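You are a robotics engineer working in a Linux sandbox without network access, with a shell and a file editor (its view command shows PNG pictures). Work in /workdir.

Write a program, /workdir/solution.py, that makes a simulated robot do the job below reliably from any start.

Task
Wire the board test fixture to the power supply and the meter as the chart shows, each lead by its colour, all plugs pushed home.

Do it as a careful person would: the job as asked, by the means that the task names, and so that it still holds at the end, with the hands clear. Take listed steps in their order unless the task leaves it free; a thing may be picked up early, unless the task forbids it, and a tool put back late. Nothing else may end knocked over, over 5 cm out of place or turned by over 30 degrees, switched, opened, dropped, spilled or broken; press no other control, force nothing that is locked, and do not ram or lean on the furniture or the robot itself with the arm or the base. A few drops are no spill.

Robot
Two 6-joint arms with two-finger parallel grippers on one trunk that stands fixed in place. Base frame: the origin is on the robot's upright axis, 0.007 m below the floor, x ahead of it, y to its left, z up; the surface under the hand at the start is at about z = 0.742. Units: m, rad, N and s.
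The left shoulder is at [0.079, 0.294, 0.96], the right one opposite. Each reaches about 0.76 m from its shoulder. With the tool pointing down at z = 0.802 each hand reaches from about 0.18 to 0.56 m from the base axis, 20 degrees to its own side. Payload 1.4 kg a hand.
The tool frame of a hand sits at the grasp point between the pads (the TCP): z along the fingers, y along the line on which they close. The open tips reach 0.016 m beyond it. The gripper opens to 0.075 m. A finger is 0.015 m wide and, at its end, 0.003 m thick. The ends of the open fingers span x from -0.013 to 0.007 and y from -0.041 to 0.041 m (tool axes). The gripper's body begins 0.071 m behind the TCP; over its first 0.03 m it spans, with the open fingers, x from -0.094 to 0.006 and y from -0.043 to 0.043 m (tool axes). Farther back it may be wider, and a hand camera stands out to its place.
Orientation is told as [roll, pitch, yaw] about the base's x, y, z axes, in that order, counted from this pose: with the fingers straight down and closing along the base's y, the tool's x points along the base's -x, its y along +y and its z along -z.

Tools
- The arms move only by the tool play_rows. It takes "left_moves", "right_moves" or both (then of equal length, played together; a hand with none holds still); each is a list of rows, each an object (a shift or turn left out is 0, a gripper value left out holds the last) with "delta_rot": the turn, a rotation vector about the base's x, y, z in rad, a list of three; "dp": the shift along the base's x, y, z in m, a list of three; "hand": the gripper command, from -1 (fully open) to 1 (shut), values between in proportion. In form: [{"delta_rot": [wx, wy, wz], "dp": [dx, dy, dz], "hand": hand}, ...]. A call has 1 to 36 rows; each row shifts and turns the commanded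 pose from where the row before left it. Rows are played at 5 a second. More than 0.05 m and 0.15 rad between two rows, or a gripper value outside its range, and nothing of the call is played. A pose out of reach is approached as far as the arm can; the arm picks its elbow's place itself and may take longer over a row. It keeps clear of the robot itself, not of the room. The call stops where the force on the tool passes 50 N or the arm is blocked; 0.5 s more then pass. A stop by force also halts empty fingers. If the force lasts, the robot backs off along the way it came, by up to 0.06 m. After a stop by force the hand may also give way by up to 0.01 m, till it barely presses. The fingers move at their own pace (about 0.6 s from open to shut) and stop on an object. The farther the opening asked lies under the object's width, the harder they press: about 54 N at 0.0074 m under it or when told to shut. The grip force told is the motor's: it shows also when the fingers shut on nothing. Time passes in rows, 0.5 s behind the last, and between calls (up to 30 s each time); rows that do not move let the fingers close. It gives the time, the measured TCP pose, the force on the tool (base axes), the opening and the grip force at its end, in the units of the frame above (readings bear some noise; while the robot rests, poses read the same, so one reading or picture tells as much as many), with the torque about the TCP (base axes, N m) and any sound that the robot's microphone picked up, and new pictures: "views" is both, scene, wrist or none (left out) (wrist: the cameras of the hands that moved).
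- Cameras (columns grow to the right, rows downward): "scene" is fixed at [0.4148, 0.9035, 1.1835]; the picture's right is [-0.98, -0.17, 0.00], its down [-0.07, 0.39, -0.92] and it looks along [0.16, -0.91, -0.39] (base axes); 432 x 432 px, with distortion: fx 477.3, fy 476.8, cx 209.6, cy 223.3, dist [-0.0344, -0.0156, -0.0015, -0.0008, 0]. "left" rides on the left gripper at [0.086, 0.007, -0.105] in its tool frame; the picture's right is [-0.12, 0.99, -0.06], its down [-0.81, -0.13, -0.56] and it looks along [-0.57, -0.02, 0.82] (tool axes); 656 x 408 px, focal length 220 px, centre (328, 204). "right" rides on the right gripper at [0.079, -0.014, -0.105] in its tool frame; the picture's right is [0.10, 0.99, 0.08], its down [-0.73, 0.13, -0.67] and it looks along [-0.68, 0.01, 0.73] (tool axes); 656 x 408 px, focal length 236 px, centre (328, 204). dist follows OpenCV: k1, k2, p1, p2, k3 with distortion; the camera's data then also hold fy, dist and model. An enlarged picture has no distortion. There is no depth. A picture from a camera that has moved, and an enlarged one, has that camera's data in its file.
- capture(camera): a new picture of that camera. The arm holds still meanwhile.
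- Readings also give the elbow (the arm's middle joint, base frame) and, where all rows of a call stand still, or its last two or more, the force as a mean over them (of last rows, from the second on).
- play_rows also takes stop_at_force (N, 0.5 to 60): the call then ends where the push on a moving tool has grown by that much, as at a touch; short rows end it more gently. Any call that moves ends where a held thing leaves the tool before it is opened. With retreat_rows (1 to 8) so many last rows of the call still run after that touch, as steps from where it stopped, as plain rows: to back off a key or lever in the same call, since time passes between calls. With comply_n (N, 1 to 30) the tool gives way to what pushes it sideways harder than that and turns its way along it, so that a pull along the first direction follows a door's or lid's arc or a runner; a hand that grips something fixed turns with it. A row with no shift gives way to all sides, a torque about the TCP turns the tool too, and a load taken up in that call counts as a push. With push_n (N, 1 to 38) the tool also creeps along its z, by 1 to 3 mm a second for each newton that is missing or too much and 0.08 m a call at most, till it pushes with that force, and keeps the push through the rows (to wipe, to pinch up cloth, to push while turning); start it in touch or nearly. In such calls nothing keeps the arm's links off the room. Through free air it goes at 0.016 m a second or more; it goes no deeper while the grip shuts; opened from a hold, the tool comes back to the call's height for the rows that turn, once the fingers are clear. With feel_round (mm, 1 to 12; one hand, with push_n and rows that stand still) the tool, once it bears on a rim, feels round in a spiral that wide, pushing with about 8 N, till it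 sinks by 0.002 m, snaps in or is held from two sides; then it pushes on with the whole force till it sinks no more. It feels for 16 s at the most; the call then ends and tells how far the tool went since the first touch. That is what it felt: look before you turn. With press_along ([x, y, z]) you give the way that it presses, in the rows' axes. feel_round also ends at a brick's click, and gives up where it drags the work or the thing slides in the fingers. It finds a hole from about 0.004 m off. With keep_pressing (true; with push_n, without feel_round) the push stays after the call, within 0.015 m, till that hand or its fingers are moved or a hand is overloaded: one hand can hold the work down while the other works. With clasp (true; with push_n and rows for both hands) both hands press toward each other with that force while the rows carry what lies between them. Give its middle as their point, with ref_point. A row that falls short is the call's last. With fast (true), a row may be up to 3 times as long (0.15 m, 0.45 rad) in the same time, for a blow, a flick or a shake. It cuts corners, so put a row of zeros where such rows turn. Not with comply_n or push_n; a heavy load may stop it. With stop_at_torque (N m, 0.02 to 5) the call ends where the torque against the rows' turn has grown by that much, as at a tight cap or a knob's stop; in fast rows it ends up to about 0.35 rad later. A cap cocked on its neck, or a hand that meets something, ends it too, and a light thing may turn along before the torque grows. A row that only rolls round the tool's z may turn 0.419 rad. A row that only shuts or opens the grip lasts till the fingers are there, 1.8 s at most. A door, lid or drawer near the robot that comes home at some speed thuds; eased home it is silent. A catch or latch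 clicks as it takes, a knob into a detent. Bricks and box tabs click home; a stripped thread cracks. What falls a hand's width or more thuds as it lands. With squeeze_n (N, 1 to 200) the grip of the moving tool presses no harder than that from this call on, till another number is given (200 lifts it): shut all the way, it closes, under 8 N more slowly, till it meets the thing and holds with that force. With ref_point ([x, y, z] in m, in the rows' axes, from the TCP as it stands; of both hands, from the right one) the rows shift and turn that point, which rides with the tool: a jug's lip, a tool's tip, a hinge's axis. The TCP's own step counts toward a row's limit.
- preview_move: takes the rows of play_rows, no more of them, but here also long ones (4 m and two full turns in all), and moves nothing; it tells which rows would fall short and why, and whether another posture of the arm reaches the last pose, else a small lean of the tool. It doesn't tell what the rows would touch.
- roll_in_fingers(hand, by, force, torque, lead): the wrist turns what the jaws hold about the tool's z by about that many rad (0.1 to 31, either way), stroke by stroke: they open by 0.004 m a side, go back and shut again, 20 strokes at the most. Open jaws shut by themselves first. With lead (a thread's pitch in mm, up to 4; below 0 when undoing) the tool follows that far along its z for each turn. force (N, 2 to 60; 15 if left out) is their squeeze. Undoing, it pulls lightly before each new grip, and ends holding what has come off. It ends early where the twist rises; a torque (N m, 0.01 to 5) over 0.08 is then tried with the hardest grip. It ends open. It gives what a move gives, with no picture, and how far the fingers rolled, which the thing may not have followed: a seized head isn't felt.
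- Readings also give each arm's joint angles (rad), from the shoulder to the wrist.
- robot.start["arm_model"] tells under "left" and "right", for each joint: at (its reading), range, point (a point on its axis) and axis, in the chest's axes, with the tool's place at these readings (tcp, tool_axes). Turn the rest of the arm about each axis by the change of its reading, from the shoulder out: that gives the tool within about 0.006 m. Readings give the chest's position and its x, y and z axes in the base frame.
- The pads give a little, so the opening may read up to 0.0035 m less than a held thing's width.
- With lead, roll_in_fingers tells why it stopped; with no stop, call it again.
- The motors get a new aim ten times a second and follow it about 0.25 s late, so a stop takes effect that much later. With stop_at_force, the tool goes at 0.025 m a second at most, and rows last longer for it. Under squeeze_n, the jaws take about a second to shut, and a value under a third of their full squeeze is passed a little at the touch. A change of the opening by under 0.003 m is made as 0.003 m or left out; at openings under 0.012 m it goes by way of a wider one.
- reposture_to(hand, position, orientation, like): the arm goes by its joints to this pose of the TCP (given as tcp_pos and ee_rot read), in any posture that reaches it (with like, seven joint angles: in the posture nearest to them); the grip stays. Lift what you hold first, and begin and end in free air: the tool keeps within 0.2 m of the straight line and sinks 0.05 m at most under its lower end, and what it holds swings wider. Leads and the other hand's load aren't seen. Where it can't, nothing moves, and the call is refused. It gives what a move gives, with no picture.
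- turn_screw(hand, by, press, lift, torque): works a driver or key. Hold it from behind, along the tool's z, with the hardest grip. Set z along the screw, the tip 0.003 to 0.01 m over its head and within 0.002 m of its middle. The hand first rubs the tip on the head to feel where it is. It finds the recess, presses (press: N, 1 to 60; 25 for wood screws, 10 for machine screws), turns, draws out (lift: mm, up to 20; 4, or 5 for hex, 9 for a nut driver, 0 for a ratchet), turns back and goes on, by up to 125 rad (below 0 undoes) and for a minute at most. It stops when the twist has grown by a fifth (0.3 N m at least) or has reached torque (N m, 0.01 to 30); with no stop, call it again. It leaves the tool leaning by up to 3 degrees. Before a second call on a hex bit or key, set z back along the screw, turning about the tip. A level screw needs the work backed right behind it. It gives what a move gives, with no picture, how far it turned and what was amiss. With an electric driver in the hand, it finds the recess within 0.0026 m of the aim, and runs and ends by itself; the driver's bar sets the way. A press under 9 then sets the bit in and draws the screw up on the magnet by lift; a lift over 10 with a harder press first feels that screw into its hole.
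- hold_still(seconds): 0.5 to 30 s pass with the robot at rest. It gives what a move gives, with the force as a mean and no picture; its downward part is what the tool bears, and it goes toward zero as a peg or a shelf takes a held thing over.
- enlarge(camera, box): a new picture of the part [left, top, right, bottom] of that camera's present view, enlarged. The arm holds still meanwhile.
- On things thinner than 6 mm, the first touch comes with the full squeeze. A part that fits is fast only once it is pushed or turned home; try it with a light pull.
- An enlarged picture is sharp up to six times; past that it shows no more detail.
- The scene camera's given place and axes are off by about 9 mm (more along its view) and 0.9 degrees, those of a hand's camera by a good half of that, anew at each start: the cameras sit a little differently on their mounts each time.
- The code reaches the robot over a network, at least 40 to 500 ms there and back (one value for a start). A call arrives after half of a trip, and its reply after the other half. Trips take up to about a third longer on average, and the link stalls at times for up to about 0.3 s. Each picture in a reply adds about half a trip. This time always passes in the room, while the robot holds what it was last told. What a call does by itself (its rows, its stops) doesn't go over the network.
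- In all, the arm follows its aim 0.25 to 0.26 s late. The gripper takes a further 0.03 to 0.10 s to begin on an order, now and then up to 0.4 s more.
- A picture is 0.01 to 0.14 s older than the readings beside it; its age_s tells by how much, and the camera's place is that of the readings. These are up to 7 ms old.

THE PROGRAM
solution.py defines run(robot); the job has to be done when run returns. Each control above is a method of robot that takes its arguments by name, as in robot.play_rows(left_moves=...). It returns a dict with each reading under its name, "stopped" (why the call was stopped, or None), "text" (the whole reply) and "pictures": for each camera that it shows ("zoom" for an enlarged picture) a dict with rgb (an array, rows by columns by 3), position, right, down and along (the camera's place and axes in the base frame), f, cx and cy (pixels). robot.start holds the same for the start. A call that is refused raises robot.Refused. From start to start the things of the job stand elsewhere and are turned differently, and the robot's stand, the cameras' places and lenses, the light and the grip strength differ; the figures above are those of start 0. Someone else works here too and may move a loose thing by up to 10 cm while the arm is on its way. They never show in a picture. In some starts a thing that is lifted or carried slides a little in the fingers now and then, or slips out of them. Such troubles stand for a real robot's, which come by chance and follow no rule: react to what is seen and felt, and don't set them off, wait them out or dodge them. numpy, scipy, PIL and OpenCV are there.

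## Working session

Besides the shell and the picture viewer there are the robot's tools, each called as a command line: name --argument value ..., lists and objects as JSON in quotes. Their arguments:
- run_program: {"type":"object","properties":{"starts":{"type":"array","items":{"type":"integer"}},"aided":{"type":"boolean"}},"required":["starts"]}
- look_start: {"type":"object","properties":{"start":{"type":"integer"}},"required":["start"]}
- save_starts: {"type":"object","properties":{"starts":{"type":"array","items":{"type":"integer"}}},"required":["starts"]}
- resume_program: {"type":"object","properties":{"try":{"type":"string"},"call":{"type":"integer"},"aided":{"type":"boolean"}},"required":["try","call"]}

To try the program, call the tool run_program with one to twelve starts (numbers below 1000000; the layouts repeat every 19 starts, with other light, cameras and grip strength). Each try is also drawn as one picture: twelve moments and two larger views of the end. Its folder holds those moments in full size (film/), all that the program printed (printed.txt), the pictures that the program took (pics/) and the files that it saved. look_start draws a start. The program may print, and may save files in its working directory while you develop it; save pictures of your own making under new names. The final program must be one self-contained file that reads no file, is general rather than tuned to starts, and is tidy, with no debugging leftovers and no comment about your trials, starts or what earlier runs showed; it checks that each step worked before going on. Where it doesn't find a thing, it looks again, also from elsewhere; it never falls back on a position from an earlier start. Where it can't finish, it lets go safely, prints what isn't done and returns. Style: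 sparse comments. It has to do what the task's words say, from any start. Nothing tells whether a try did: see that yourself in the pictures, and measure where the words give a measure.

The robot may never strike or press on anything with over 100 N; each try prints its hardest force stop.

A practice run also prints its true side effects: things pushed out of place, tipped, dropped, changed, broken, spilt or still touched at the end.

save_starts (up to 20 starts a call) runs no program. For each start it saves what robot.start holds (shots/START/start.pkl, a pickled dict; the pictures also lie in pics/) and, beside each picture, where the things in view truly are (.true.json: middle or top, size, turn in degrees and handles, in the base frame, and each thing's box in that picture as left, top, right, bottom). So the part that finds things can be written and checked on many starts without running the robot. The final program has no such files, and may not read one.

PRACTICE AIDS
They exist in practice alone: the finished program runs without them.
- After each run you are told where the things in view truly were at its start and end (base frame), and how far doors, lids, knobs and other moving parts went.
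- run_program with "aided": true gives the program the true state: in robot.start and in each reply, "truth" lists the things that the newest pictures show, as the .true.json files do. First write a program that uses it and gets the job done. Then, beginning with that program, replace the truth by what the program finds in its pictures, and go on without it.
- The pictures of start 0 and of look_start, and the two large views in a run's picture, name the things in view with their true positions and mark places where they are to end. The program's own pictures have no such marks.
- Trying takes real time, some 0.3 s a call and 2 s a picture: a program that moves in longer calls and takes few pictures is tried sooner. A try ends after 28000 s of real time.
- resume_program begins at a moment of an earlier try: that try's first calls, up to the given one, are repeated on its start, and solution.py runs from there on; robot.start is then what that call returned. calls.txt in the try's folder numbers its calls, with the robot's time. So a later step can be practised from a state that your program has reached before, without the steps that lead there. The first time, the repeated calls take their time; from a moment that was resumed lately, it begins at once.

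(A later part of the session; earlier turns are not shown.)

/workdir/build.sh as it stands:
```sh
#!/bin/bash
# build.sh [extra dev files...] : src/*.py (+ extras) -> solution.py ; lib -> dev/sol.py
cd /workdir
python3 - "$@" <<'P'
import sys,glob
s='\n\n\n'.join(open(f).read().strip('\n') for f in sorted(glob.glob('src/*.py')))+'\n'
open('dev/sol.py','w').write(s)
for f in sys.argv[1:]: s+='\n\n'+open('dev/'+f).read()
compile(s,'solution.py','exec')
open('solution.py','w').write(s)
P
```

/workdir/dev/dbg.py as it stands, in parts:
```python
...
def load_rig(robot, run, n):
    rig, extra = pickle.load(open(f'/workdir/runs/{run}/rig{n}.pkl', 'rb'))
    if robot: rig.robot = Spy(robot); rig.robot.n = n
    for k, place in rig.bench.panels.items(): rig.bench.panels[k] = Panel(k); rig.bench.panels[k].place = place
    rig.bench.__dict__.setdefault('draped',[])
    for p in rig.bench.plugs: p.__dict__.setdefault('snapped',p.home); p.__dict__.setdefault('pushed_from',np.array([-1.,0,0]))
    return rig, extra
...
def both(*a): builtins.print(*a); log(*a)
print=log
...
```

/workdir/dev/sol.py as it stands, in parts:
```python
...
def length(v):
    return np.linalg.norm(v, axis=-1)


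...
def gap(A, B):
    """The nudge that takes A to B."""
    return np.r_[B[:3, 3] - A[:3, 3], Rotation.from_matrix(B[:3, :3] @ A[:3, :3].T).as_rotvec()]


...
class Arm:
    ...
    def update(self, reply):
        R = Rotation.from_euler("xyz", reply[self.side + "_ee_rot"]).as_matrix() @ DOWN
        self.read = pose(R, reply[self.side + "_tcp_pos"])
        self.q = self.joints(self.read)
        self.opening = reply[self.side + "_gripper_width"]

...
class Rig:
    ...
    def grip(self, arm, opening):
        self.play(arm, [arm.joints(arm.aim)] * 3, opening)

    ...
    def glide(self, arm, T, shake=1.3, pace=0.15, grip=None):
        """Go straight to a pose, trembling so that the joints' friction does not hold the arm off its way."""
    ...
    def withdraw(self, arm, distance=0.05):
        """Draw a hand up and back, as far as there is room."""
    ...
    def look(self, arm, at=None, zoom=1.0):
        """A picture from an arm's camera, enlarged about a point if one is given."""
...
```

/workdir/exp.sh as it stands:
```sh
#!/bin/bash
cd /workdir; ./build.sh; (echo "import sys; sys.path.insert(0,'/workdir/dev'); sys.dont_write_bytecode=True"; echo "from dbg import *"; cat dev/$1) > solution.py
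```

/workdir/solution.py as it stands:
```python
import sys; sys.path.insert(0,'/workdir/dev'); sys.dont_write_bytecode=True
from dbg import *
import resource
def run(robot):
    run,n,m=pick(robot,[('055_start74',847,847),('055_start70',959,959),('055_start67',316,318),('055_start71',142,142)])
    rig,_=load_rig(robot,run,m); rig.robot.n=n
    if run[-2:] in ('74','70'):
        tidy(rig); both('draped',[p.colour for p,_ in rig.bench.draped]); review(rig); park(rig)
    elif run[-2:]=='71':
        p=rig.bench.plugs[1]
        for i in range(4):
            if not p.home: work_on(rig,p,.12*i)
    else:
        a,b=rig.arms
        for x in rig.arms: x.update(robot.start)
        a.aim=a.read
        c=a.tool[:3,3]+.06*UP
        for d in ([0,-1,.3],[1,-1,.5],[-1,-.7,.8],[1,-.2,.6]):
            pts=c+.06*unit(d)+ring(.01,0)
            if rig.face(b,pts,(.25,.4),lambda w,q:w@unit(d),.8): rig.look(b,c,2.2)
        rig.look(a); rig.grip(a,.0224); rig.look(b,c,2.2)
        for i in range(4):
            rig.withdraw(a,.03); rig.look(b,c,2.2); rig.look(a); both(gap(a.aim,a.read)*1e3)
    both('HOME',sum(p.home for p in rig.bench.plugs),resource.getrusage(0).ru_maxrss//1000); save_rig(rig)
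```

View /workdir/v/a.png

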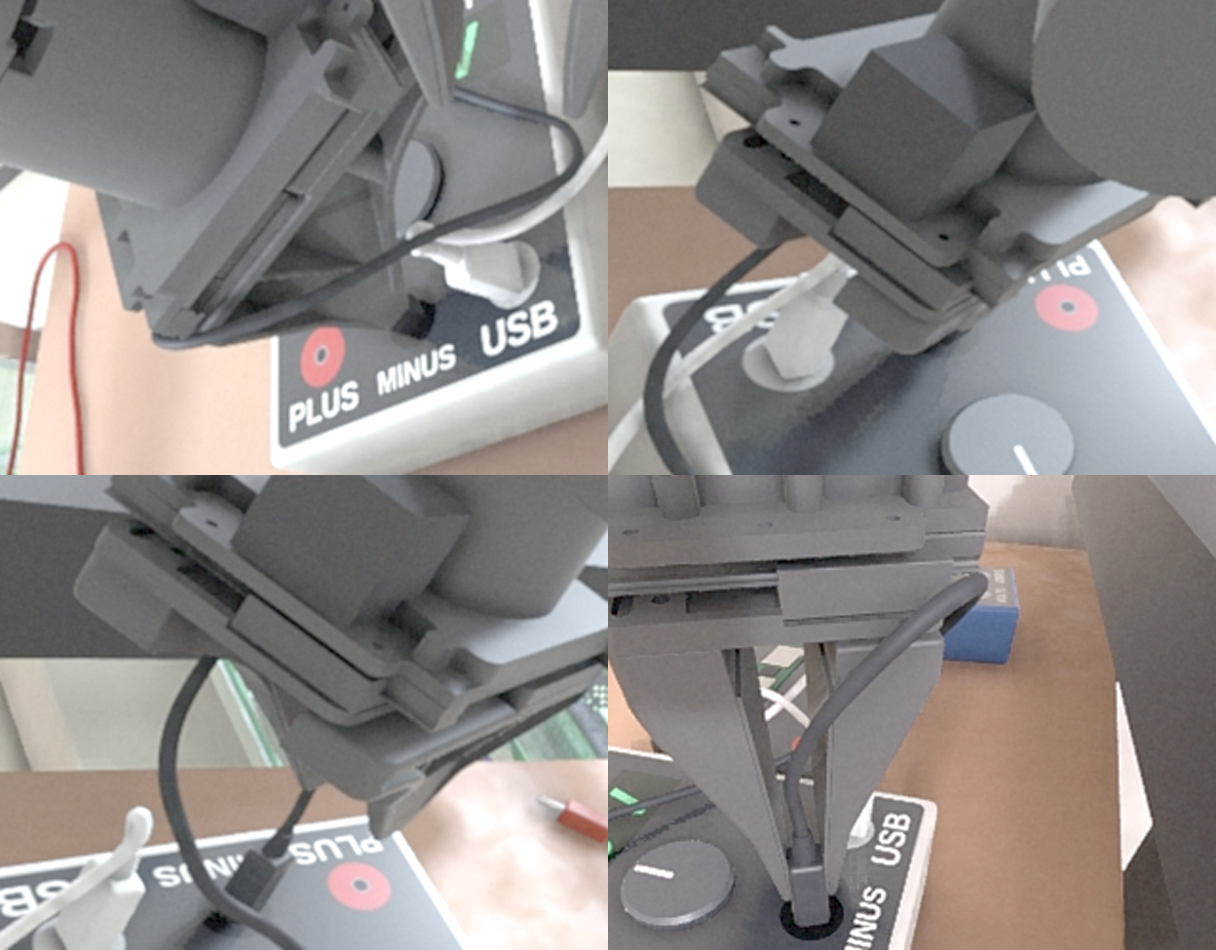

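```bash
cd /workdir; cat > dev/e20.py <<'E'
def run(robot):
    rig,_=load_rig(robot,'055_start67',318); rig.robot.n=316
    a,b=rig.arms
    for x in rig.arms: x.update(robot.start)
    a.aim=a.read
    rig.grip(a,.0224); rig.withdraw(a,.06); rig.look(a); both(gap(a.aim,a.read)*1e3)
    for w in (.045,.075,.0,.075,.016):
        rig.grip(a,w); rig.glide(a,a.tool,2); rig.look(a)
    rig.withdraw(a,.05); rig.look(a); both(gap(a.aim,a.read)*1e3)
E
./exp.sh e20.py; cat > /tmp/a.py <<'E'
from dbg import *
run='058_start71'
c=[int(l.split()[0]) for l in open(f'/workdir/runs/{run}/times.txt') if 'enlarge' in l and 'cord_grips' in l]; print(c)
for n in (189,226,278):
    rig,_=load_rig(None,run,n); p=rig.bench.plugs[1]; anchor=p.mate.T[:3,3]
    seen = sorted((x for x in rig.bench.cords['white'] if length(x - anchor) < 0.4), key=lambda x: length(x - anchor))
    print(len(seen),seen[int(.85*len(seen))], np.array(seen)[::len(seen)//14,:2].round(2).tolist())
E
cd dev; python3 - < /tmp/a.py
```

```text
[189, 226, 278, 329]
422 [ 0.7944 -0.1826  0.7445] [[0.5, -0.06], [0.38, -0.15], [0.74, -0.02], [0.74, -0.0], [0.75, -0.01], [0.75, 0.04], [0.75, -0.09], [0.77, -0.01], [0.77, -0.13], [0.76, -0.17], [0.79, -0.15], [0.77, -0.2], [0.77, -0.22], [0.78, -0.25], [0.8, -0.24]]
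348 [ 0.7726 -0.2454  0.7445] [[0.5, -0.08], [0.46, -0.13], [0.36, -0.16], [0.74, -0.05], [0.75, -0.04], [0.72, 0.11], [0.76, -0.07], [0.75, 0.08], [0.76, -0.14], [0.76, -0.16], [0.78, -0.15], [0.79, -0.17], [0.78, -0.23], [0.8, -0.22], [0.8, -0.24]]
417 [ 0.7879 -0.1388  0.7445] [[0.5, -0.07], [0.72, 0.05], [0.74, -0.05], [0.73, 0.06], [0.75, -0.03], [0.75, 0.04], [0.71, 0.13], [0.76, -0.09], [0.72, 0.13], [0.77, -0.11], [0.76, -0.14], [0.76, -0.15], [0.79, -0.13], [0.78, 0.16], [0.77, -0.25]]
```

resume_program --try "055_start67" --call 316

```text
start 67: the program ran to its end; ended at 621 s after 20 calls; force stops 0; side effects: none; picture: runs/059_start67/film.png
truly, at the start (base frame, m): red test lead middle [0.334, 0.495, 0.726]; red plug middle [0.217, 0.408, 0.731], turned 133.0 degrees; black test lead middle [0.442, 0.354, 0.728]; black plug middle [0.354, 0.314, 0.731], turned 80.0 degrees; black plug middle [0.284, 0.366, 0.731], turned 98.0 degrees; white test lead middle [0.431, -0.33, 0.728]; white plug middle [0.304, -0.31, 0.73], turned 77.0 degrees; white plug middle [0.315, -0.269, 0.729], turned 70.0 degrees; yellow test lead middle [0.424, -0.383, 0.729]; yellow plug middle [0.292, -0.4, 0.731], turned 87.0 degrees; yellow plug middle [0.294, -0.356, 0.731], turned 87.0 degrees; bench meter middle [0.291, -0.159, 0.749], turned -86.0 degrees; board test fixture middle [0.333, 0.011, 0.744], turned -95.0 degrees; bench power supply middle [0.316, 0.198, 0.753], turned -91.0 degrees; wiring chart middle [0.644, -0.043, 0.855], turned -88.0 degrees
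truly, at the end (base frame, m): red test lead middle [0.334, 0.495, 0.726]; red plug middle [0.217, 0.408, 0.731], turned 133.0 degrees; red plug middle [0.217, 0.492, 0.731], turned 139.0 degrees; black test lead middle [0.299, 0.163, 0.821]; black plug middle [0.265, 0.195, 0.789], turned -66.0 degrees; black plug middle [0.433, 0.26, 0.742], turned -84.0 degrees; white test lead middle [0.317, 0.079, 0.793]; white plug middle [0.265, 0.153, 0.792], turned -179.0 degrees; yellow plug middle [0.292, -0.411, 0.731], turned 87.0 degrees; yellow plug middle [0.578, -0.273, 0.731], turned 113.0 degrees; bench power supply middle [0.313, 0.196, 0.753], turned -89.0 degrees; board test fixture middle [0.333, 0.011, 0.744], turned -95.0 degrees; bench meter middle [0.291, -0.159, 0.749], turned -86.0 degrees; wiring chart middle [0.644, -0.043, 0.855], turned -88.0 degrees
[  4.449   -2.0061  -7.7428   0.4842 -15.3231  -5.4513]
[-0.6565  0.254  -1.7755  2.578   3.4354  0.7564]
```

```bash
cd /workdir; ls; wc -l src/*.py; cat src/90_tidy.py; cat src/95_run.py
```

```text
build.sh
dev
ed.py
exp.sh
final.sh
lag.sh
lagstat.py
lay.py
lg.py
lint.py
mon.py
pics
pics.py
runs
shots
solution.py
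src
src_old1
src_old2
src_old3
src_old4
src_old5
src_old6
start0
t1.py
tm.py
v
    17 src/00_head.py
     2 src/01_note.py
    73 src/10_geom.py
    99 src/15_prints.py
    14 src/16_chartprint.py
    82 src/20_view.py
   167 src/30_panel.py
    83 src/35_chart.py
    92 src/38_shape.py
   158 src/40_arm.py
   139 src/45_plug.py
   219 src/50_bench.py
   278 src/60_rig.py
   112 src/70_survey.py
   242 src/75_find.py
   248 src/80_plan.py
   271 src/85_hands.py
   306 src/88_insert.py
    83 src/90_tidy.py
   121 src/95_run.py
  2806 total
# ---------------------------------------------------------------- leaving the leads free

def edge_views(rig, edge):
    """Pictures that look straight down past points of the yoke's edge, from several places along it."""
    views = []
    for centre in edge[np.int32(np.linspace(0, len(edge), 2 * (len(edge) // 7) + 3)[1::2])]:
        patch = edge[length(edge - centre) < 0.075]
        for aside in (-0.4, 0.05, 0.45):
            slant = unit([-0.04, aside, 1])
            for arm in sorted(rig.arms, key=lambda arm: abs(length((centre + 0.15 * slant - arm.shoulder)[:2]) - 0.31)):
                rig.make_way(rig.other(arm), strung(centre, centre + slant, (0.1, 0.2, 0.3), 0.06))
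                if rig.face(arm, patch, (0.23, 0.36), lambda directions, q: -length((directions - slant) * [3, 1, 0]), 0.8):
                    views.append((rig.look(arm, centre, 1.6), centre))
                    break
    return views


def draped_cords(rig):
    """A plug of each lead that reaches the robot's yoke, with points of its cord near there."""
    bench, front = rig.bench, YOKE[1][0]
    plugs = [plug for plug in bench.plugs[::2] if plug.standing and plug.mate.standing]
    edge = np.array([(front + 0.02, y, YOKE[1][2] - 0.01) for y in np.arange(-0.4, 0.4, 0.02)])
    spans = [length(edge - plug.T[:3, 3]) + length(edge - plug.mate.T[:3, 3]) for plug in plugs]
    edge = edge[np.min(spans + [np.ones(len(edge))], axis=0) < WHOLE_LEAD - 0.09]
    if not len(edge):
        return []
    cells = np.mgrid[front + 0.01:front + 0.06:2 * MM, edge[0, 1]:edge[-1, 1] + MM:2 * MM,
                     YOKE[0][2] - 5 * MM:YOKE[1][2] + 0.035:3 * MM].reshape(3, -1).T
    least, seen = np.ones((len(plugs), len(cells))), np.zeros(len(cells))
    for view, centre in edge_views(rig, edge):
        points, bare, maps = colour_maps(bench, view, centre, 0.24)
        dots = np.round((view.at_height(view.project(cells), points[0, 0, 2]) - points[0, 0]) / GRID)
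        columns, rows, _ = np.int32(np.clip(dots, 0, len(points) - 1)).T
        valid = bare[rows, columns] & (rows == dots[:, 1])
        seen += valid
        for i, plug in enumerate(plugs):
            least[i, valid] = np.minimum(least[i], blur(maps[plug.colour], 2 * MM / GRID)[rows, columns])[valid]
    found = []
    for plug, strength in zip(plugs, least * (seen > 2)):
        nearest = np.argmax(strength * (cells[:, 0] < front + 0.02))
        say("draped", cells[nearest], plug.colour, strength[nearest], seen[nearest])
        if strength[nearest] > 0.15:
            found.append((plug, cells[(strength > 0.6 * strength[nearest]) & (length(cells - cells[nearest]) < 0.055)]))
    return found


def take_down(rig, plug, cord):
    """Grip a cord at one of these points, and let it go lower down and farther from the robot."""
    count, draw, opening = 8000, rig.random.uniform, 0.04
    places = cord[rig.random.integers(len(cord), size=count)] + draw(0, (0.01, 0, 0), (count, 3))
    ways = draw((0, -0.06, -0.08), (0.05, 0.06, 0), (count, 3))
    R = attitude(np.pi * (np.arange(count) % 2) + draw(-1, 1, count), draw(-0.9, 0.9, count), draw(-0.6, 0.6, count))
    tools = pose(R, places - R @ [-3 * MM, 0, 3 * MM])
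    poses = np.array([shifted(tools, 0.04 * UP), tools, shifted(tools, ways / 2), shifted(tools, ways)])
    ends = plug.T[:3, 3], plug.mate.T[:3, 3]
    pull = np.max([length(places + ways - end) - length(places - end) for end in ends], axis=0)
    costs = ways @ [-15, 0, 10] - 3 * abs(ways[:, 1]) - abs(R[:, 1, 1]) + R[:, 2, 2]
    options = [(costs[i], i, arm) for arm in rig.arms
               for i in np.flatnonzero((arm.ease(arm.joints(poses)).min(axis=0) > 0.1) & (pull < 0.01))]
    for _, i, arm in sorted(options, key=lambda option: option[0]):
        q = arm.solve(poses[:, i])
        if arm.ease(q).min() > 0.06 and all(rig.fits(arm, each, opening) for each in q[::-1]):
            rig.make_way(rig.other(arm), arm.balls(q).reshape(-1, 4))
            rig.travel(arm, q[0], opening)
            rig.glide(arm, poses[1, i])
            rig.grip(arm, 0)
            say("take down", arm.opening, arm.side, places[i], ways[i])
            rig.glide(arm, poses[3, i], 0)
            rig.grip(arm, opening)
            return rig.withdraw(arm, 0.12)
    raise Trouble(f"no hand can get at the {plug.colour} cord")


def tidy(rig):
    """Take any cord off the robot's yoke."""
    for tries_left in (3, 2, 1, 0):
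        let_go(rig)
        rig.bench.draped = draped_cords(rig)
        if not rig.bench.draped or not tries_left:
            return
        for plug, cord in rig.bench.draped:
            with contextlib.suppress(Trouble):
                take_down(rig, plug, cord)
# ---------------------------------------------------------------- the job

# A lead's first plug should go to an instrument that it can't easily drag along.
LIGHTNESS = {"supply": 0.0, "fixture": 0.05, "meter": 0.25}
# A fit that finds nothing to work on ends a step like any other trouble.
MISHAPS = (Trouble, ValueError, IndexError, cv2.error)


def pick_up(rig, plug, whim):
    plug.grips = {(arm, "rear"): rear_grips(rig, arm, plug) for arm in rig.arms}
    if not any(plug.grips.values()):
        raise Trouble("its socket is out of reach")
    views = find(rig, plug, whim > 0)
    if not views:
        if plug.mate.standing:
            haul(rig, plug, lost=True)
        raise Trouble("could not find the plug")
    plug.tether = max(LEAD, rig.bench.stretch(plug)) + 0.04 * (not plug.mate.standing)
    plug.grips.update({(arm, "front"): front_grips(rig, arm, plug) for arm in rig.arms})
    grip = choose_grip(rig, plug, views, whim)
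    if not grip:
        if whim:
            haul(rig, plug, lost=False)
        raise Trouble("no hand can get at the plug")
    grasp(rig, plug, *grip)
    lift_off(rig, grip[0])
    if plug.mate.standing:
        hoist(rig, grip[0])


def plug_in(rig):
    """Pass the held plug between the hands until one has it from behind, and plug it in."""
    holders = []
    for _ in range(8):
        arm = next((arm for arm in rig.arms if arm.plug), None)
        arm and stage(rig, arm)
        try:
            if arm is None or insert(rig, arm):
                return
            holders.append(arm)
            if holders[-3:] == [arm] * 3:
                hoist(rig, arm)
            hand_over(rig, arm)
        except Snag:
            say("snag", 0)
            hoist(rig, arm)
    raise Trouble("the plug did not go in")


def list_plugs(rig, wiring):
    """The plugs in the order of work: the leads nearest the instruments first, each to its nearer socket first."""
    bench = rig.bench
    leads = [[Plug(colour, socket, bench.scale) for socket in sockets] for colour, sockets in wiring.items()]
    for a, b in leads:
        a.mate, b.mate = b, a
    glimpse(rig, [a for a, _ in leads])
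    for lead in leads:
        lead.sort(key=lambda plug: length((bench.seat(plug) - plug.T)[:3, 3]) + LIGHTNESS[plug.socket[0]])
    leads.sort(key=lambda lead: (lead[0].kind == "banana", abs(apply(inverse(bench.row()), lead[0].T[:3, 3])[0])))
    return [plug for lead in leads for plug in lead]


def work_on(rig, plug, whim):
    """One try at bringing a plug home."""
    stage(rig, plug)
    try:
        let_go(rig)
        if plug.standing:
            examine(rig, plug)
        if not plug.home:
            (push_again if plug.standing else pick_up)(rig, plug, whim)
            plug_in(rig)
    except MISHAPS as trouble:
        print(f"{plug}: {trouble}")


def review(rig):
    """Look at every plug again, as the work on the others may have drawn it up."""
    for plug in sorted(rig.bench.plugs, key=lambda plug: plug.T[1, 3]):
        try:
            let_go(rig)
            if plug.standing:
                examine(rig, plug)
        except MISHAPS as trouble:
            plug.home = False
            print(f"{plug}: {trouble}")


def wire(rig):
    plugs = rig.bench.plugs
    for turn_number in range(4):
        for plug, attempt in itertools.product(plugs, range(4)):
            if not plug.home:
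                work_on(rig, plug, 0.12 * (attempt + turn_number))
        with contextlib.suppress(*MISHAPS):
            tidy(rig)
        review(rig)
        if all(plug.home for plug in plugs):
            return


def park(rig):
    with contextlib.suppress(*MISHAPS):
        let_go(rig)
    for arm in rig.arms * 2:
        with contextlib.suppress(*MISHAPS):
            if length(arm.q - arm.rest) > 0.2:
                rig.travel(arm, arm.rest)


def run(robot):
    rig = Rig(robot)
    try:
        rig.bench.plugs = list_plugs(rig, survey(rig))
        wire(rig)
    except MISHAPS as trouble:
        print(f"Stopped: {trouble}")
    park(rig)
    undone = [str(plug) for plug in rig.bench.plugs if not plug.home] if rig.bench.plugs else ["all leads"]
    undone += [f"taking the {plug.colour} lead off the robot" for plug, _ in rig.bench.draped]
    print("Not done: " + "; ".join(undone) if undone else "All plugs are home.")
```

```bash
cd /workdir; cat src/88_insert.py
```

```text
# ---------------------------------------------------------------- plugging in

FLEX = 0.12 * MM
PUSHES = (7, 12, 17, 21, 25, 30, 35, 39)


def socket_view(rig, arm, plug):
    """A picture of the plug's socket. Where the print round it shows, the picture's pose is corrected by that."""
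    panel, place = rig.bench.panels[plug.socket[0]], rig.bench.seat(plug)[:3, 3]
    view = rig.look(arm, place + 0.012 * UP, length(place - arm.true_camera(arm.q)[:3, 3]) / 0.06)
    clarity, _, pixel = register(view, panel, panel.frame(rig.bench), place, 0.012)
    view.anchored = clarity > CLEAR
    say("socket", (pixel - view.project(place)) * length(place - view.eye) / view.f, arm.side, round(clarity, 1))
    if view.anchored:
        ray = view.rays(pixel)
        view.T = pose(view.T[:3, :3], place - ray * ((place - view.eye) @ ray))
    return view


def unmoved(rig, view, plug):
    """Whether a view shows the plug's instrument in its place. If it does not, the instrument is looked for."""
    bench, panel = rig.bench, rig.bench.panels[plug.socket[0]]
    place, socket = panel.place, panel.sockets[plug.socket[1]]
    if bench.follow(view, panel, socket):
        return panel.place is place
    for attempt in range(3):
        middle = apply(panel.frame(bench), [0, 0, 0.02])
        arm = min(rig.arms, key=lambda arm: length(arm.shoulder - middle) + bool(arm.plug))
        slant = unit(UP + rig.random.normal(0, 0.2 * attempt, 3))
        if rig.face(arm, middle + ring(0.07, 0), (0.24, 0.45), lambda directions, q: directions @ slant, 0.6):
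            if bench.follow(rig.look(arm), panel, socket):
                break
    return False


def triangulate(rig, arm, home, whim):
    """Measure a plug over its socket with both cameras. Returns its pose, or None if neither shows the socket."""
    def liking(directions, q):
        alike = (directions @ unit(eyes - home[:3, 3]).T).max(axis=1)
        return rig.random.normal(0, whim, len(q)) - np.maximum(alike - 0.4, 0) - abs(directions[:, 2] - 0.6)

    plug, helper = arm.plug, rig.other(arm)
    points = home[:3, 3] + np.vstack([np.outer(np.linspace(5 * MM, plug.metal + 0.014, 12), UP), ring(0.02, 8 * MM)[::3]])
    own = socket_view(rig, arm, plug)
    tool, eyes = own.T @ inverse(arm.true_mount()), [own.eye]
    guess, ray = tool @ arm.hold, unit(home[:3, 3] - own.eye)
    guesses = [(plug, shifted(guess, ray * farther), 4 * abs(farther)) for farther in np.arange(-10, 11, 5) * MM]
    found, proof = guess if own.anchored else None, 0.25
    while len(eyes) < 4 and proof < 0.45 and rig.face(helper, points, (0.2, 0.45), liking, 0.85):
        view = socket_view(rig, helper, plug)
        eyes.append(view.eye)
        if view.anchored:
            T = best_fit([view, own], guesses, spreads(1.5, 2.5), [0.2 * MM, 0.2 * MM if own.anchored else 3 * MM])[1]
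            score = best_fit([view], [(plug, T, 0)], spreads(0.2, 0.3))[2]
            if score > proof:
                found, proof = T, score
    rig.make_way(helper, arm.balls(wound_up(arm, arm.q, arm.hold)).reshape(-1, 4), 0.03)
    if own.anchored:
        arm.hold = inverse(tool) @ found
    return found


def line_up(rig, arm, whim):
    """Bring the plug just over its socket. Returns its pose when home and now, or None if it needs another grip."""
    plug = arm.plug
    for _ in range(4):
        way, planned = insertion(rig, arm, plug, arm.hold), arm.hold
        if way is None:
            return None
        home = way[1]
        q = arm.solve(shifted(home, np.outer([0.1, 0.085, 0.07, 0.055, 0.04], UP)) @ inverse(arm.hold))
        above = next((q for q in q if arm.ease(q) > 0.06 and rig.room(arm, q) > 0.012), q[-1])
        rig.make_way(rig.other(arm), arm.balls(np.array([above, q[-1]])).reshape(-1, 4))
        rig.travel(arm, above)
        inspect(rig, arm)
        if unmoved(rig, rig.look(arm, home[:3, 3], 2.2), plug) and shift_between(planned, arm.hold) < 4 * MM:
            rig.glide(arm, shifted(home, (plug.metal + 8 * MM) * UP) @ inverse(arm.hold), 2, 0.25)
            T = triangulate(rig, arm, home, whim)
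            if T is not None:
                return home, T
    raise Trouble("could not line the plug up")


def stir(rig, arm, home, hold):
    """Circle the tip just over the panel, to move any cord off the socket."""
    tool = shifted(home, (arm.plug.metal + 0.5 * MM) * UP) @ inverse(hold)
    rig.glide(arm, tool)
    radii = np.minimum(np.arange(1, 45) * 0.5 * MM, 17 * MM)
    angles = rig.random.uniform(0, 2 * np.pi) + rig.random.choice([-30, 30]) * DEG * np.arange(len(radii))
    path = arm.solve(shifted(tool, rz(angles)[..., 0] * radii[:, None]))
    path = path[(arm.ease(path) > 0.03) & (arm.leeway(np.nan_to_num(path)) > 4 * MM)]
    rig.play(arm, arm.trembling(np.vstack([path, arm.solve(tool)])))


def poise(rig, arm, home, hold):
    """Steer the tip to the very mouth of the socket. Returns the hold as seen there, and the aim's offset."""
    plug = arm.plug
    hover = shifted(home, (plug.metal + 2 * MM) * UP)
    rig.glide(arm, hover @ inverse(hold))
    view = socket_view(rig, arm, plug)
    if view.anchored:
        guess = view.T @ inverse(arm.true_mount()) @ arm.hold
        _, T, score = best_fit([view], [(plug, guess, 0)], spreads(0.4, 0.6))
        hold = inverse(arm.tool) @ (T if score > 0.25 else guess)
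    return hold, rig.settle(arm, hover @ inverse(hold), apply(hold, plug.metal * UP), 0.4 * MM, 12)


def press(rig, arm, tools, point, forces):
    """Take up poses with the joints' aims so wound up that a point of the tool presses straight down."""
    q = arm.solve(tools) + np.zeros((len(forces), 1))
    if not np.isfinite(q).all():
        raise Trouble(f"out of the {arm.side} arm's reach")
    rig.play(arm, arm.trembling(q + np.outer(forces, arm.winding(q[0], point)), np.r_[np.ones(len(q) - 1), 0]))


def push(rig, arm, home, hold, offset):
    """Push the plug down, harder and harder until it snaps in. Returns how far from home it then seems to be.

    A plug that takes much more force than the others did has something under it, and is not forced.
    """
    plug, tip = arm.plug, apply(hold, arm.plug.metal * UP)
    enough = np.median(rig.bench.snaps or [25]) + 9 + 3 * len(plug.setbacks)

    def depth():
        return apply(inverse(home) @ arm.tool, tip)[2]

    def astray():
        return length(apply(inverse(home) @ arm.tool, tip)[:2])

    def sink(depths, forces):
        press(rig, arm, shifted(home, offset + np.outer(plug.metal - depths, UP)) @ inverse(hold), tip, forces)

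    say("hover", apply(inverse(home) @ arm.tool, tip), offset)
    if astray() > 1.5 * MM:
        return plug.metal
    plug.standing, snapped, reached, force = True, False, depth(), 3
    try:
        sink(np.maximum(np.array([-1, 0, 1, 1, 1, 1]) * MM, reached), [0, 0, 1, 2, 3, 3])
        for force in PUSHES:
            sink(min(depth() + MM, plug.metal + FLEX * force), [force - 2] + [force] * 4)
            say(force, apply(inverse(home) @ arm.tool, tip), rig.reply[arm.side + "_wrist_force"])
            reached = min(depth() - FLEX * force, plug.metal - 0.1 * MM)
            barred = force > (15 if plug.kind == "banana" else 24) and reached < 1.5 * MM
            snapped = "snap" in rig.heard
            if snapped or force >= enough or barred or astray() > (1.5 + 0.27 * force) * MM:
                break
        if snapped:
            sink(min(depth() + MM, plug.metal + FLEX * force), [force] + [force + 2] * 4)
            say("on", apply(inverse(home) @ arm.tool, tip))
    except Trouble:
        force = 0 if rig.reply["stopped"] else max(force - 5, 0)
    snapped |= "snap" in rig.heard
    with contextlib.suppress(Trouble):
        sink(np.linspace(depth(), reached, 6), force * np.linspace(0.9, 0, 6) ** 2)
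    snapped |= "snap" in rig.heard
    plug.snapped, plug.pushed_from = plug.snapped or snapped, arm.tool[:3, 0]
    plug.balked = force >= min(enough, PUSHES[-1]) and not snapped
    if snapped:
        rig.bench.snaps.append(max(force, PUSHES[1]))
        return 0.0
    hold = hold @ inverse(arm.hold)
    inspect(rig, arm)
    tip = apply(hold @ arm.hold, plug.metal * UP)
    say("after", apply(inverse(home) @ arm.tool, tip))
    return plug.metal if astray() > 4 * MM else max(plug.metal - depth(), 0.1 * MM)


def drive_home(rig, arm, home, hold, offset):
    """Push a plug in and let go of it if it stands in its socket. Else lift it off again and return False."""
    plug = arm.plug
    proud = push(rig, arm, home, hold, offset)
    plug.standing = proud < 0.45 * plug.metal
    if plug.standing:
        plug.T, plug.home, arm.plug = shifted(home, proud * UP), proud == 0, None
        rig.grip(arm, span(plug, arm.hold) + 0.012)
        rig.withdraw(arm, 0.09)
        rig.bench.furnish()
    else:
        rig.glide(arm, shifted(home, (plug.metal + 0.01) * UP) @ inverse(hold), 0, 0.06)
    return plug.standing


def insert(rig, arm):
    """Plug in what the arm holds and let go of it. False if it takes another grip."""
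    for attempt in range(4):
        ready = arm.end == "rear" and arm.hold[2, 2] > 0.6 and 4 * MM < cover_of(arm) < 20 * MM
        if ready and attempt == 0 and not arm.plug.mate.standing and insertion(rig, arm, arm.plug, arm.hold):
            dangle(rig, arm)
        lined = ready and line_up(rig, arm, 0.1 * attempt)
        if not lined:
            return False
        home, hold = lined[0], inverse(arm.tool) @ lined[1]
        if (attempt + bool(arm.plug.setbacks)) % 2:
            stir(rig, arm, home, hold)
        home = shifted(home, np.r_[rig.random.normal(0, 0.3 * MM * (attempt > 1), 2), 0])
        if drive_home(rig, arm, home, *poise(rig, arm, home, hold)):
            return True
        if attempt == 1 and arm.plug.mate.standing:
            hoist(rig, arm)
    return False


def gaping(view, plug, place):
    """Whether a view shows the dark hole of the plug's socket in its bright rim."""
    radii = (2.4, 2.9, 3.4) if plug.kind == "banana" else (7.5, 8.5)
    hole, *rim = view.sample(view.project(place + [ring(radius * MM, 0) for radius in (0.7, *radii)])).mean(axis=2)
    return np.percentile(np.max(rim, axis=0), 25) > hole.mean() + 0.5


def examine(rig, plug):
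    """Look whether a plug still stands in its socket, and whether it is home, until two views agree."""
    heights, gaps, limit = [], 0, (0.9 + plug.balked * (0.7 if plug.snapped else 0.3)) * MM
    for attempt in range(8):
        seat = rig.bench.seat(plug)
        home = pose(rz(heading(plug.T[:3, 1]) - np.pi / 2) @ DOWN, seat[:3, 3])
        points = home[:3, 3] + np.vstack([ring(0.011, 8 * MM)[::2], ring(0.011, 0.02)[::2]])
        slant = unit(UP - rz(2.4 * attempt - 0.8) @ seat[:3, 1])
        for arm in sorted(rig.arms, key=lambda arm: length(arm.shoulder - home[:3, 3] - 0.1 * slant)):
            if rig.face(arm, points, (0.2, 0.36), lambda ways, q: ways @ slant - 2 * np.maximum(ways[:, 2] - 0.77, 0), 0.7):
                break
        else:
            continue
        view = socket_view(rig, arm, plug)
        spread, play = spreads(np.array([0.2, 0.2, 2]), np.array([1, 1, 8])), [0.2 * MM if view.anchored else 2 * MM]
        guesses = [shifted(home, rise * plug.metal * UP) for rise in (0, 0.3, 0.6)]
        guesses += [home @ pose(rz(roll * DEG)) for roll in (-30, 30) if plug.kind == "banana"]
        T, shown = max((plug.fit([view], guess, spread, play) for guess in guesses),
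                       key=lambda fit: fit[1][0] - 8 * abs(fit[0] - home)[2, 3])
        note("examine", plug, [view], home, T, shown)
        if shown[0] * plug.purity(view, T) > 0.42:
            heights.append((T - home)[2, 3])
            plug.T = pose(rz(heading(T[:3, 1]) - np.pi / 2) @ DOWN, home[:3, 3] + np.median(heights) * UP)
        elif view.anchored:
            gaps += gaping(view, plug, home[:3, 3])
        else:
            unmoved(rig, rig.look(arm), plug)
        if np.bincount(np.less(heights, limit), minlength=2).max() > 1 or gaps > 1:
            break
    if gaps > len(heights):
        plug.standing = plug.snapped = plug.home = False
    elif heights:
        plug.home = np.median(heights) < limit
    rig.bench.furnish()


def rest_beside(rig, arm, plug, hold):
    """A pose in which a hand's shut fingers rest on the panel near a plug that the other hand holds so, or None."""
    bench, seat, holder, count, draw = rig.bench, rig.bench.seat(plug), rig.other(arm), 10000, rig.random.uniform
    others = np.vstack([holder.balls(holder.solve(plug.T @ inverse(hold)), span(plug, hold)), carried(plug.T, plug.balls)])
    for _ in range(5):
        places = apply(seat, draw((-0.07, -0.025, 0), (0.07, 0.035, 0), (count, 3)))
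        R = attitude(heading(places - arm.shoulder) + draw(-2, 2, count), draw(-1, 1, count), draw(-0.9, 0.9, count))
        tools = pose(R, places - R @ TIPS)
        tools[:, 2, 3] += seat[2, 3] - fingertips(tools, 0)[..., 2].min(axis=1)
        on_panel = (bench.ground(places[:, None] + ring(7 * MM, 0)[::3]) == seat[2, 3]).all(axis=1)
        tools = tools[on_panel & (rig.space.distance(places + 0.01 * UP) > 9 * MM) & (arm.ease(arm.joints(tools)) > 0.2)][:600]
        gaps = np.minimum(apart(arm.balls(arm.joints(tools), 0), others), 0.02)
        for i in np.argsort(length(apply(tools, TIPS) - seat[:3, 3]) + 0.1 * tools[:, 2, 2] - 4 * gaps):
            if gaps[i] > 0:
                q = arm.solve(np.array([raised(tools[i], height) for height in (3 * MM, 0.02, 0.04)]))
                if arm.ease(q).min() > 0.1 and apart(arm.balls(q, 0), others).min() > 6 * MM and rig.fits(arm, q[0], 0):
                    return tools[i]
    return None


def pull_out(rig, arm, rest):
    """Draw the held plug out of its socket, while the other hand rests on the instrument to hold it down."""
    plug, helper, tool = arm.plug, rig.other(arm), arm.tool
    rig.travel(helper, helper.solve(raised(rest, 0.04)), 0)
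    rig.glide(helper, rest)
    try:
        for force in (5, 8, 12, 16, 21):
            press(rig, helper, rest, TIPS, [force - 3] + [force - 1] * 3)
            press(rig, arm, shifted(tool, 5 * MM * UP), arm.hold[:3, 3], [3 - force] + [-force] * 4)
            say("pull", (arm.tool - tool)[:3, 3], force, rig.reply[arm.side + "_wrist_force"])
            if (arm.tool - tool)[2, 3] > 0.6 * plug.metal + FLEX * force:
                rig.glide(arm, shifted(tool, (plug.metal + 8 * MM) * UP), 0)
                plug.standing = not gripping(arm, plug, arm.hold)
                return inspect(rig, arm)
        rig.glide(arm, tool, 0)
        raise Trouble("the plug is stuck")
    finally:
        rig.glide(helper, rest, 0)
        rig.glide(helper, raised(rest, 0.04), 0, 0.25)


def push_again(rig, plug, whim):
    """Take hold of a plug that stands proud and push it home; or, if pushing did not help, pull it out."""
    holds = [hold_for("rear", angle * DEG, roll) for angle in (8, 18, 28) for roll in ROLLS]
    ways = [(way[0] + rig.random.normal(0, whim), arm, hold) for arm in rig.arms for hold in holds
            for way in [insertion(rig, arm, plug, hold)] if way]
    if not ways:
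        raise Trouble("no hand can get at the plug")
    ways.sort(key=lambda way: way[0])
    if plug.balked and not plug.snapped:
        plug.setbacks.append(plug.pushed_from)
        plug.balked = False
        for _, arm, hold in ways[:5]:
            rest = rest_beside(rig, rig.other(arm), plug, hold)
            if rest is not None:
                grasp(rig, plug, arm, "rear", hold, span(plug, hold) + 0.014)
                return pull_out(rig, arm, rest)
    _, arm, hold = ways[0]
    grasp(rig, plug, arm, "rear", hold, span(plug, hold) + 0.014)
    home = pose(plug.T[:3, :3], rig.bench.seat(plug)[:3, 3])
    drive_home(rig, arm, home, inverse(arm.tool) @ shifted(home, (plug.T - home)[2, 3] * UP), np.zeros(3))
```

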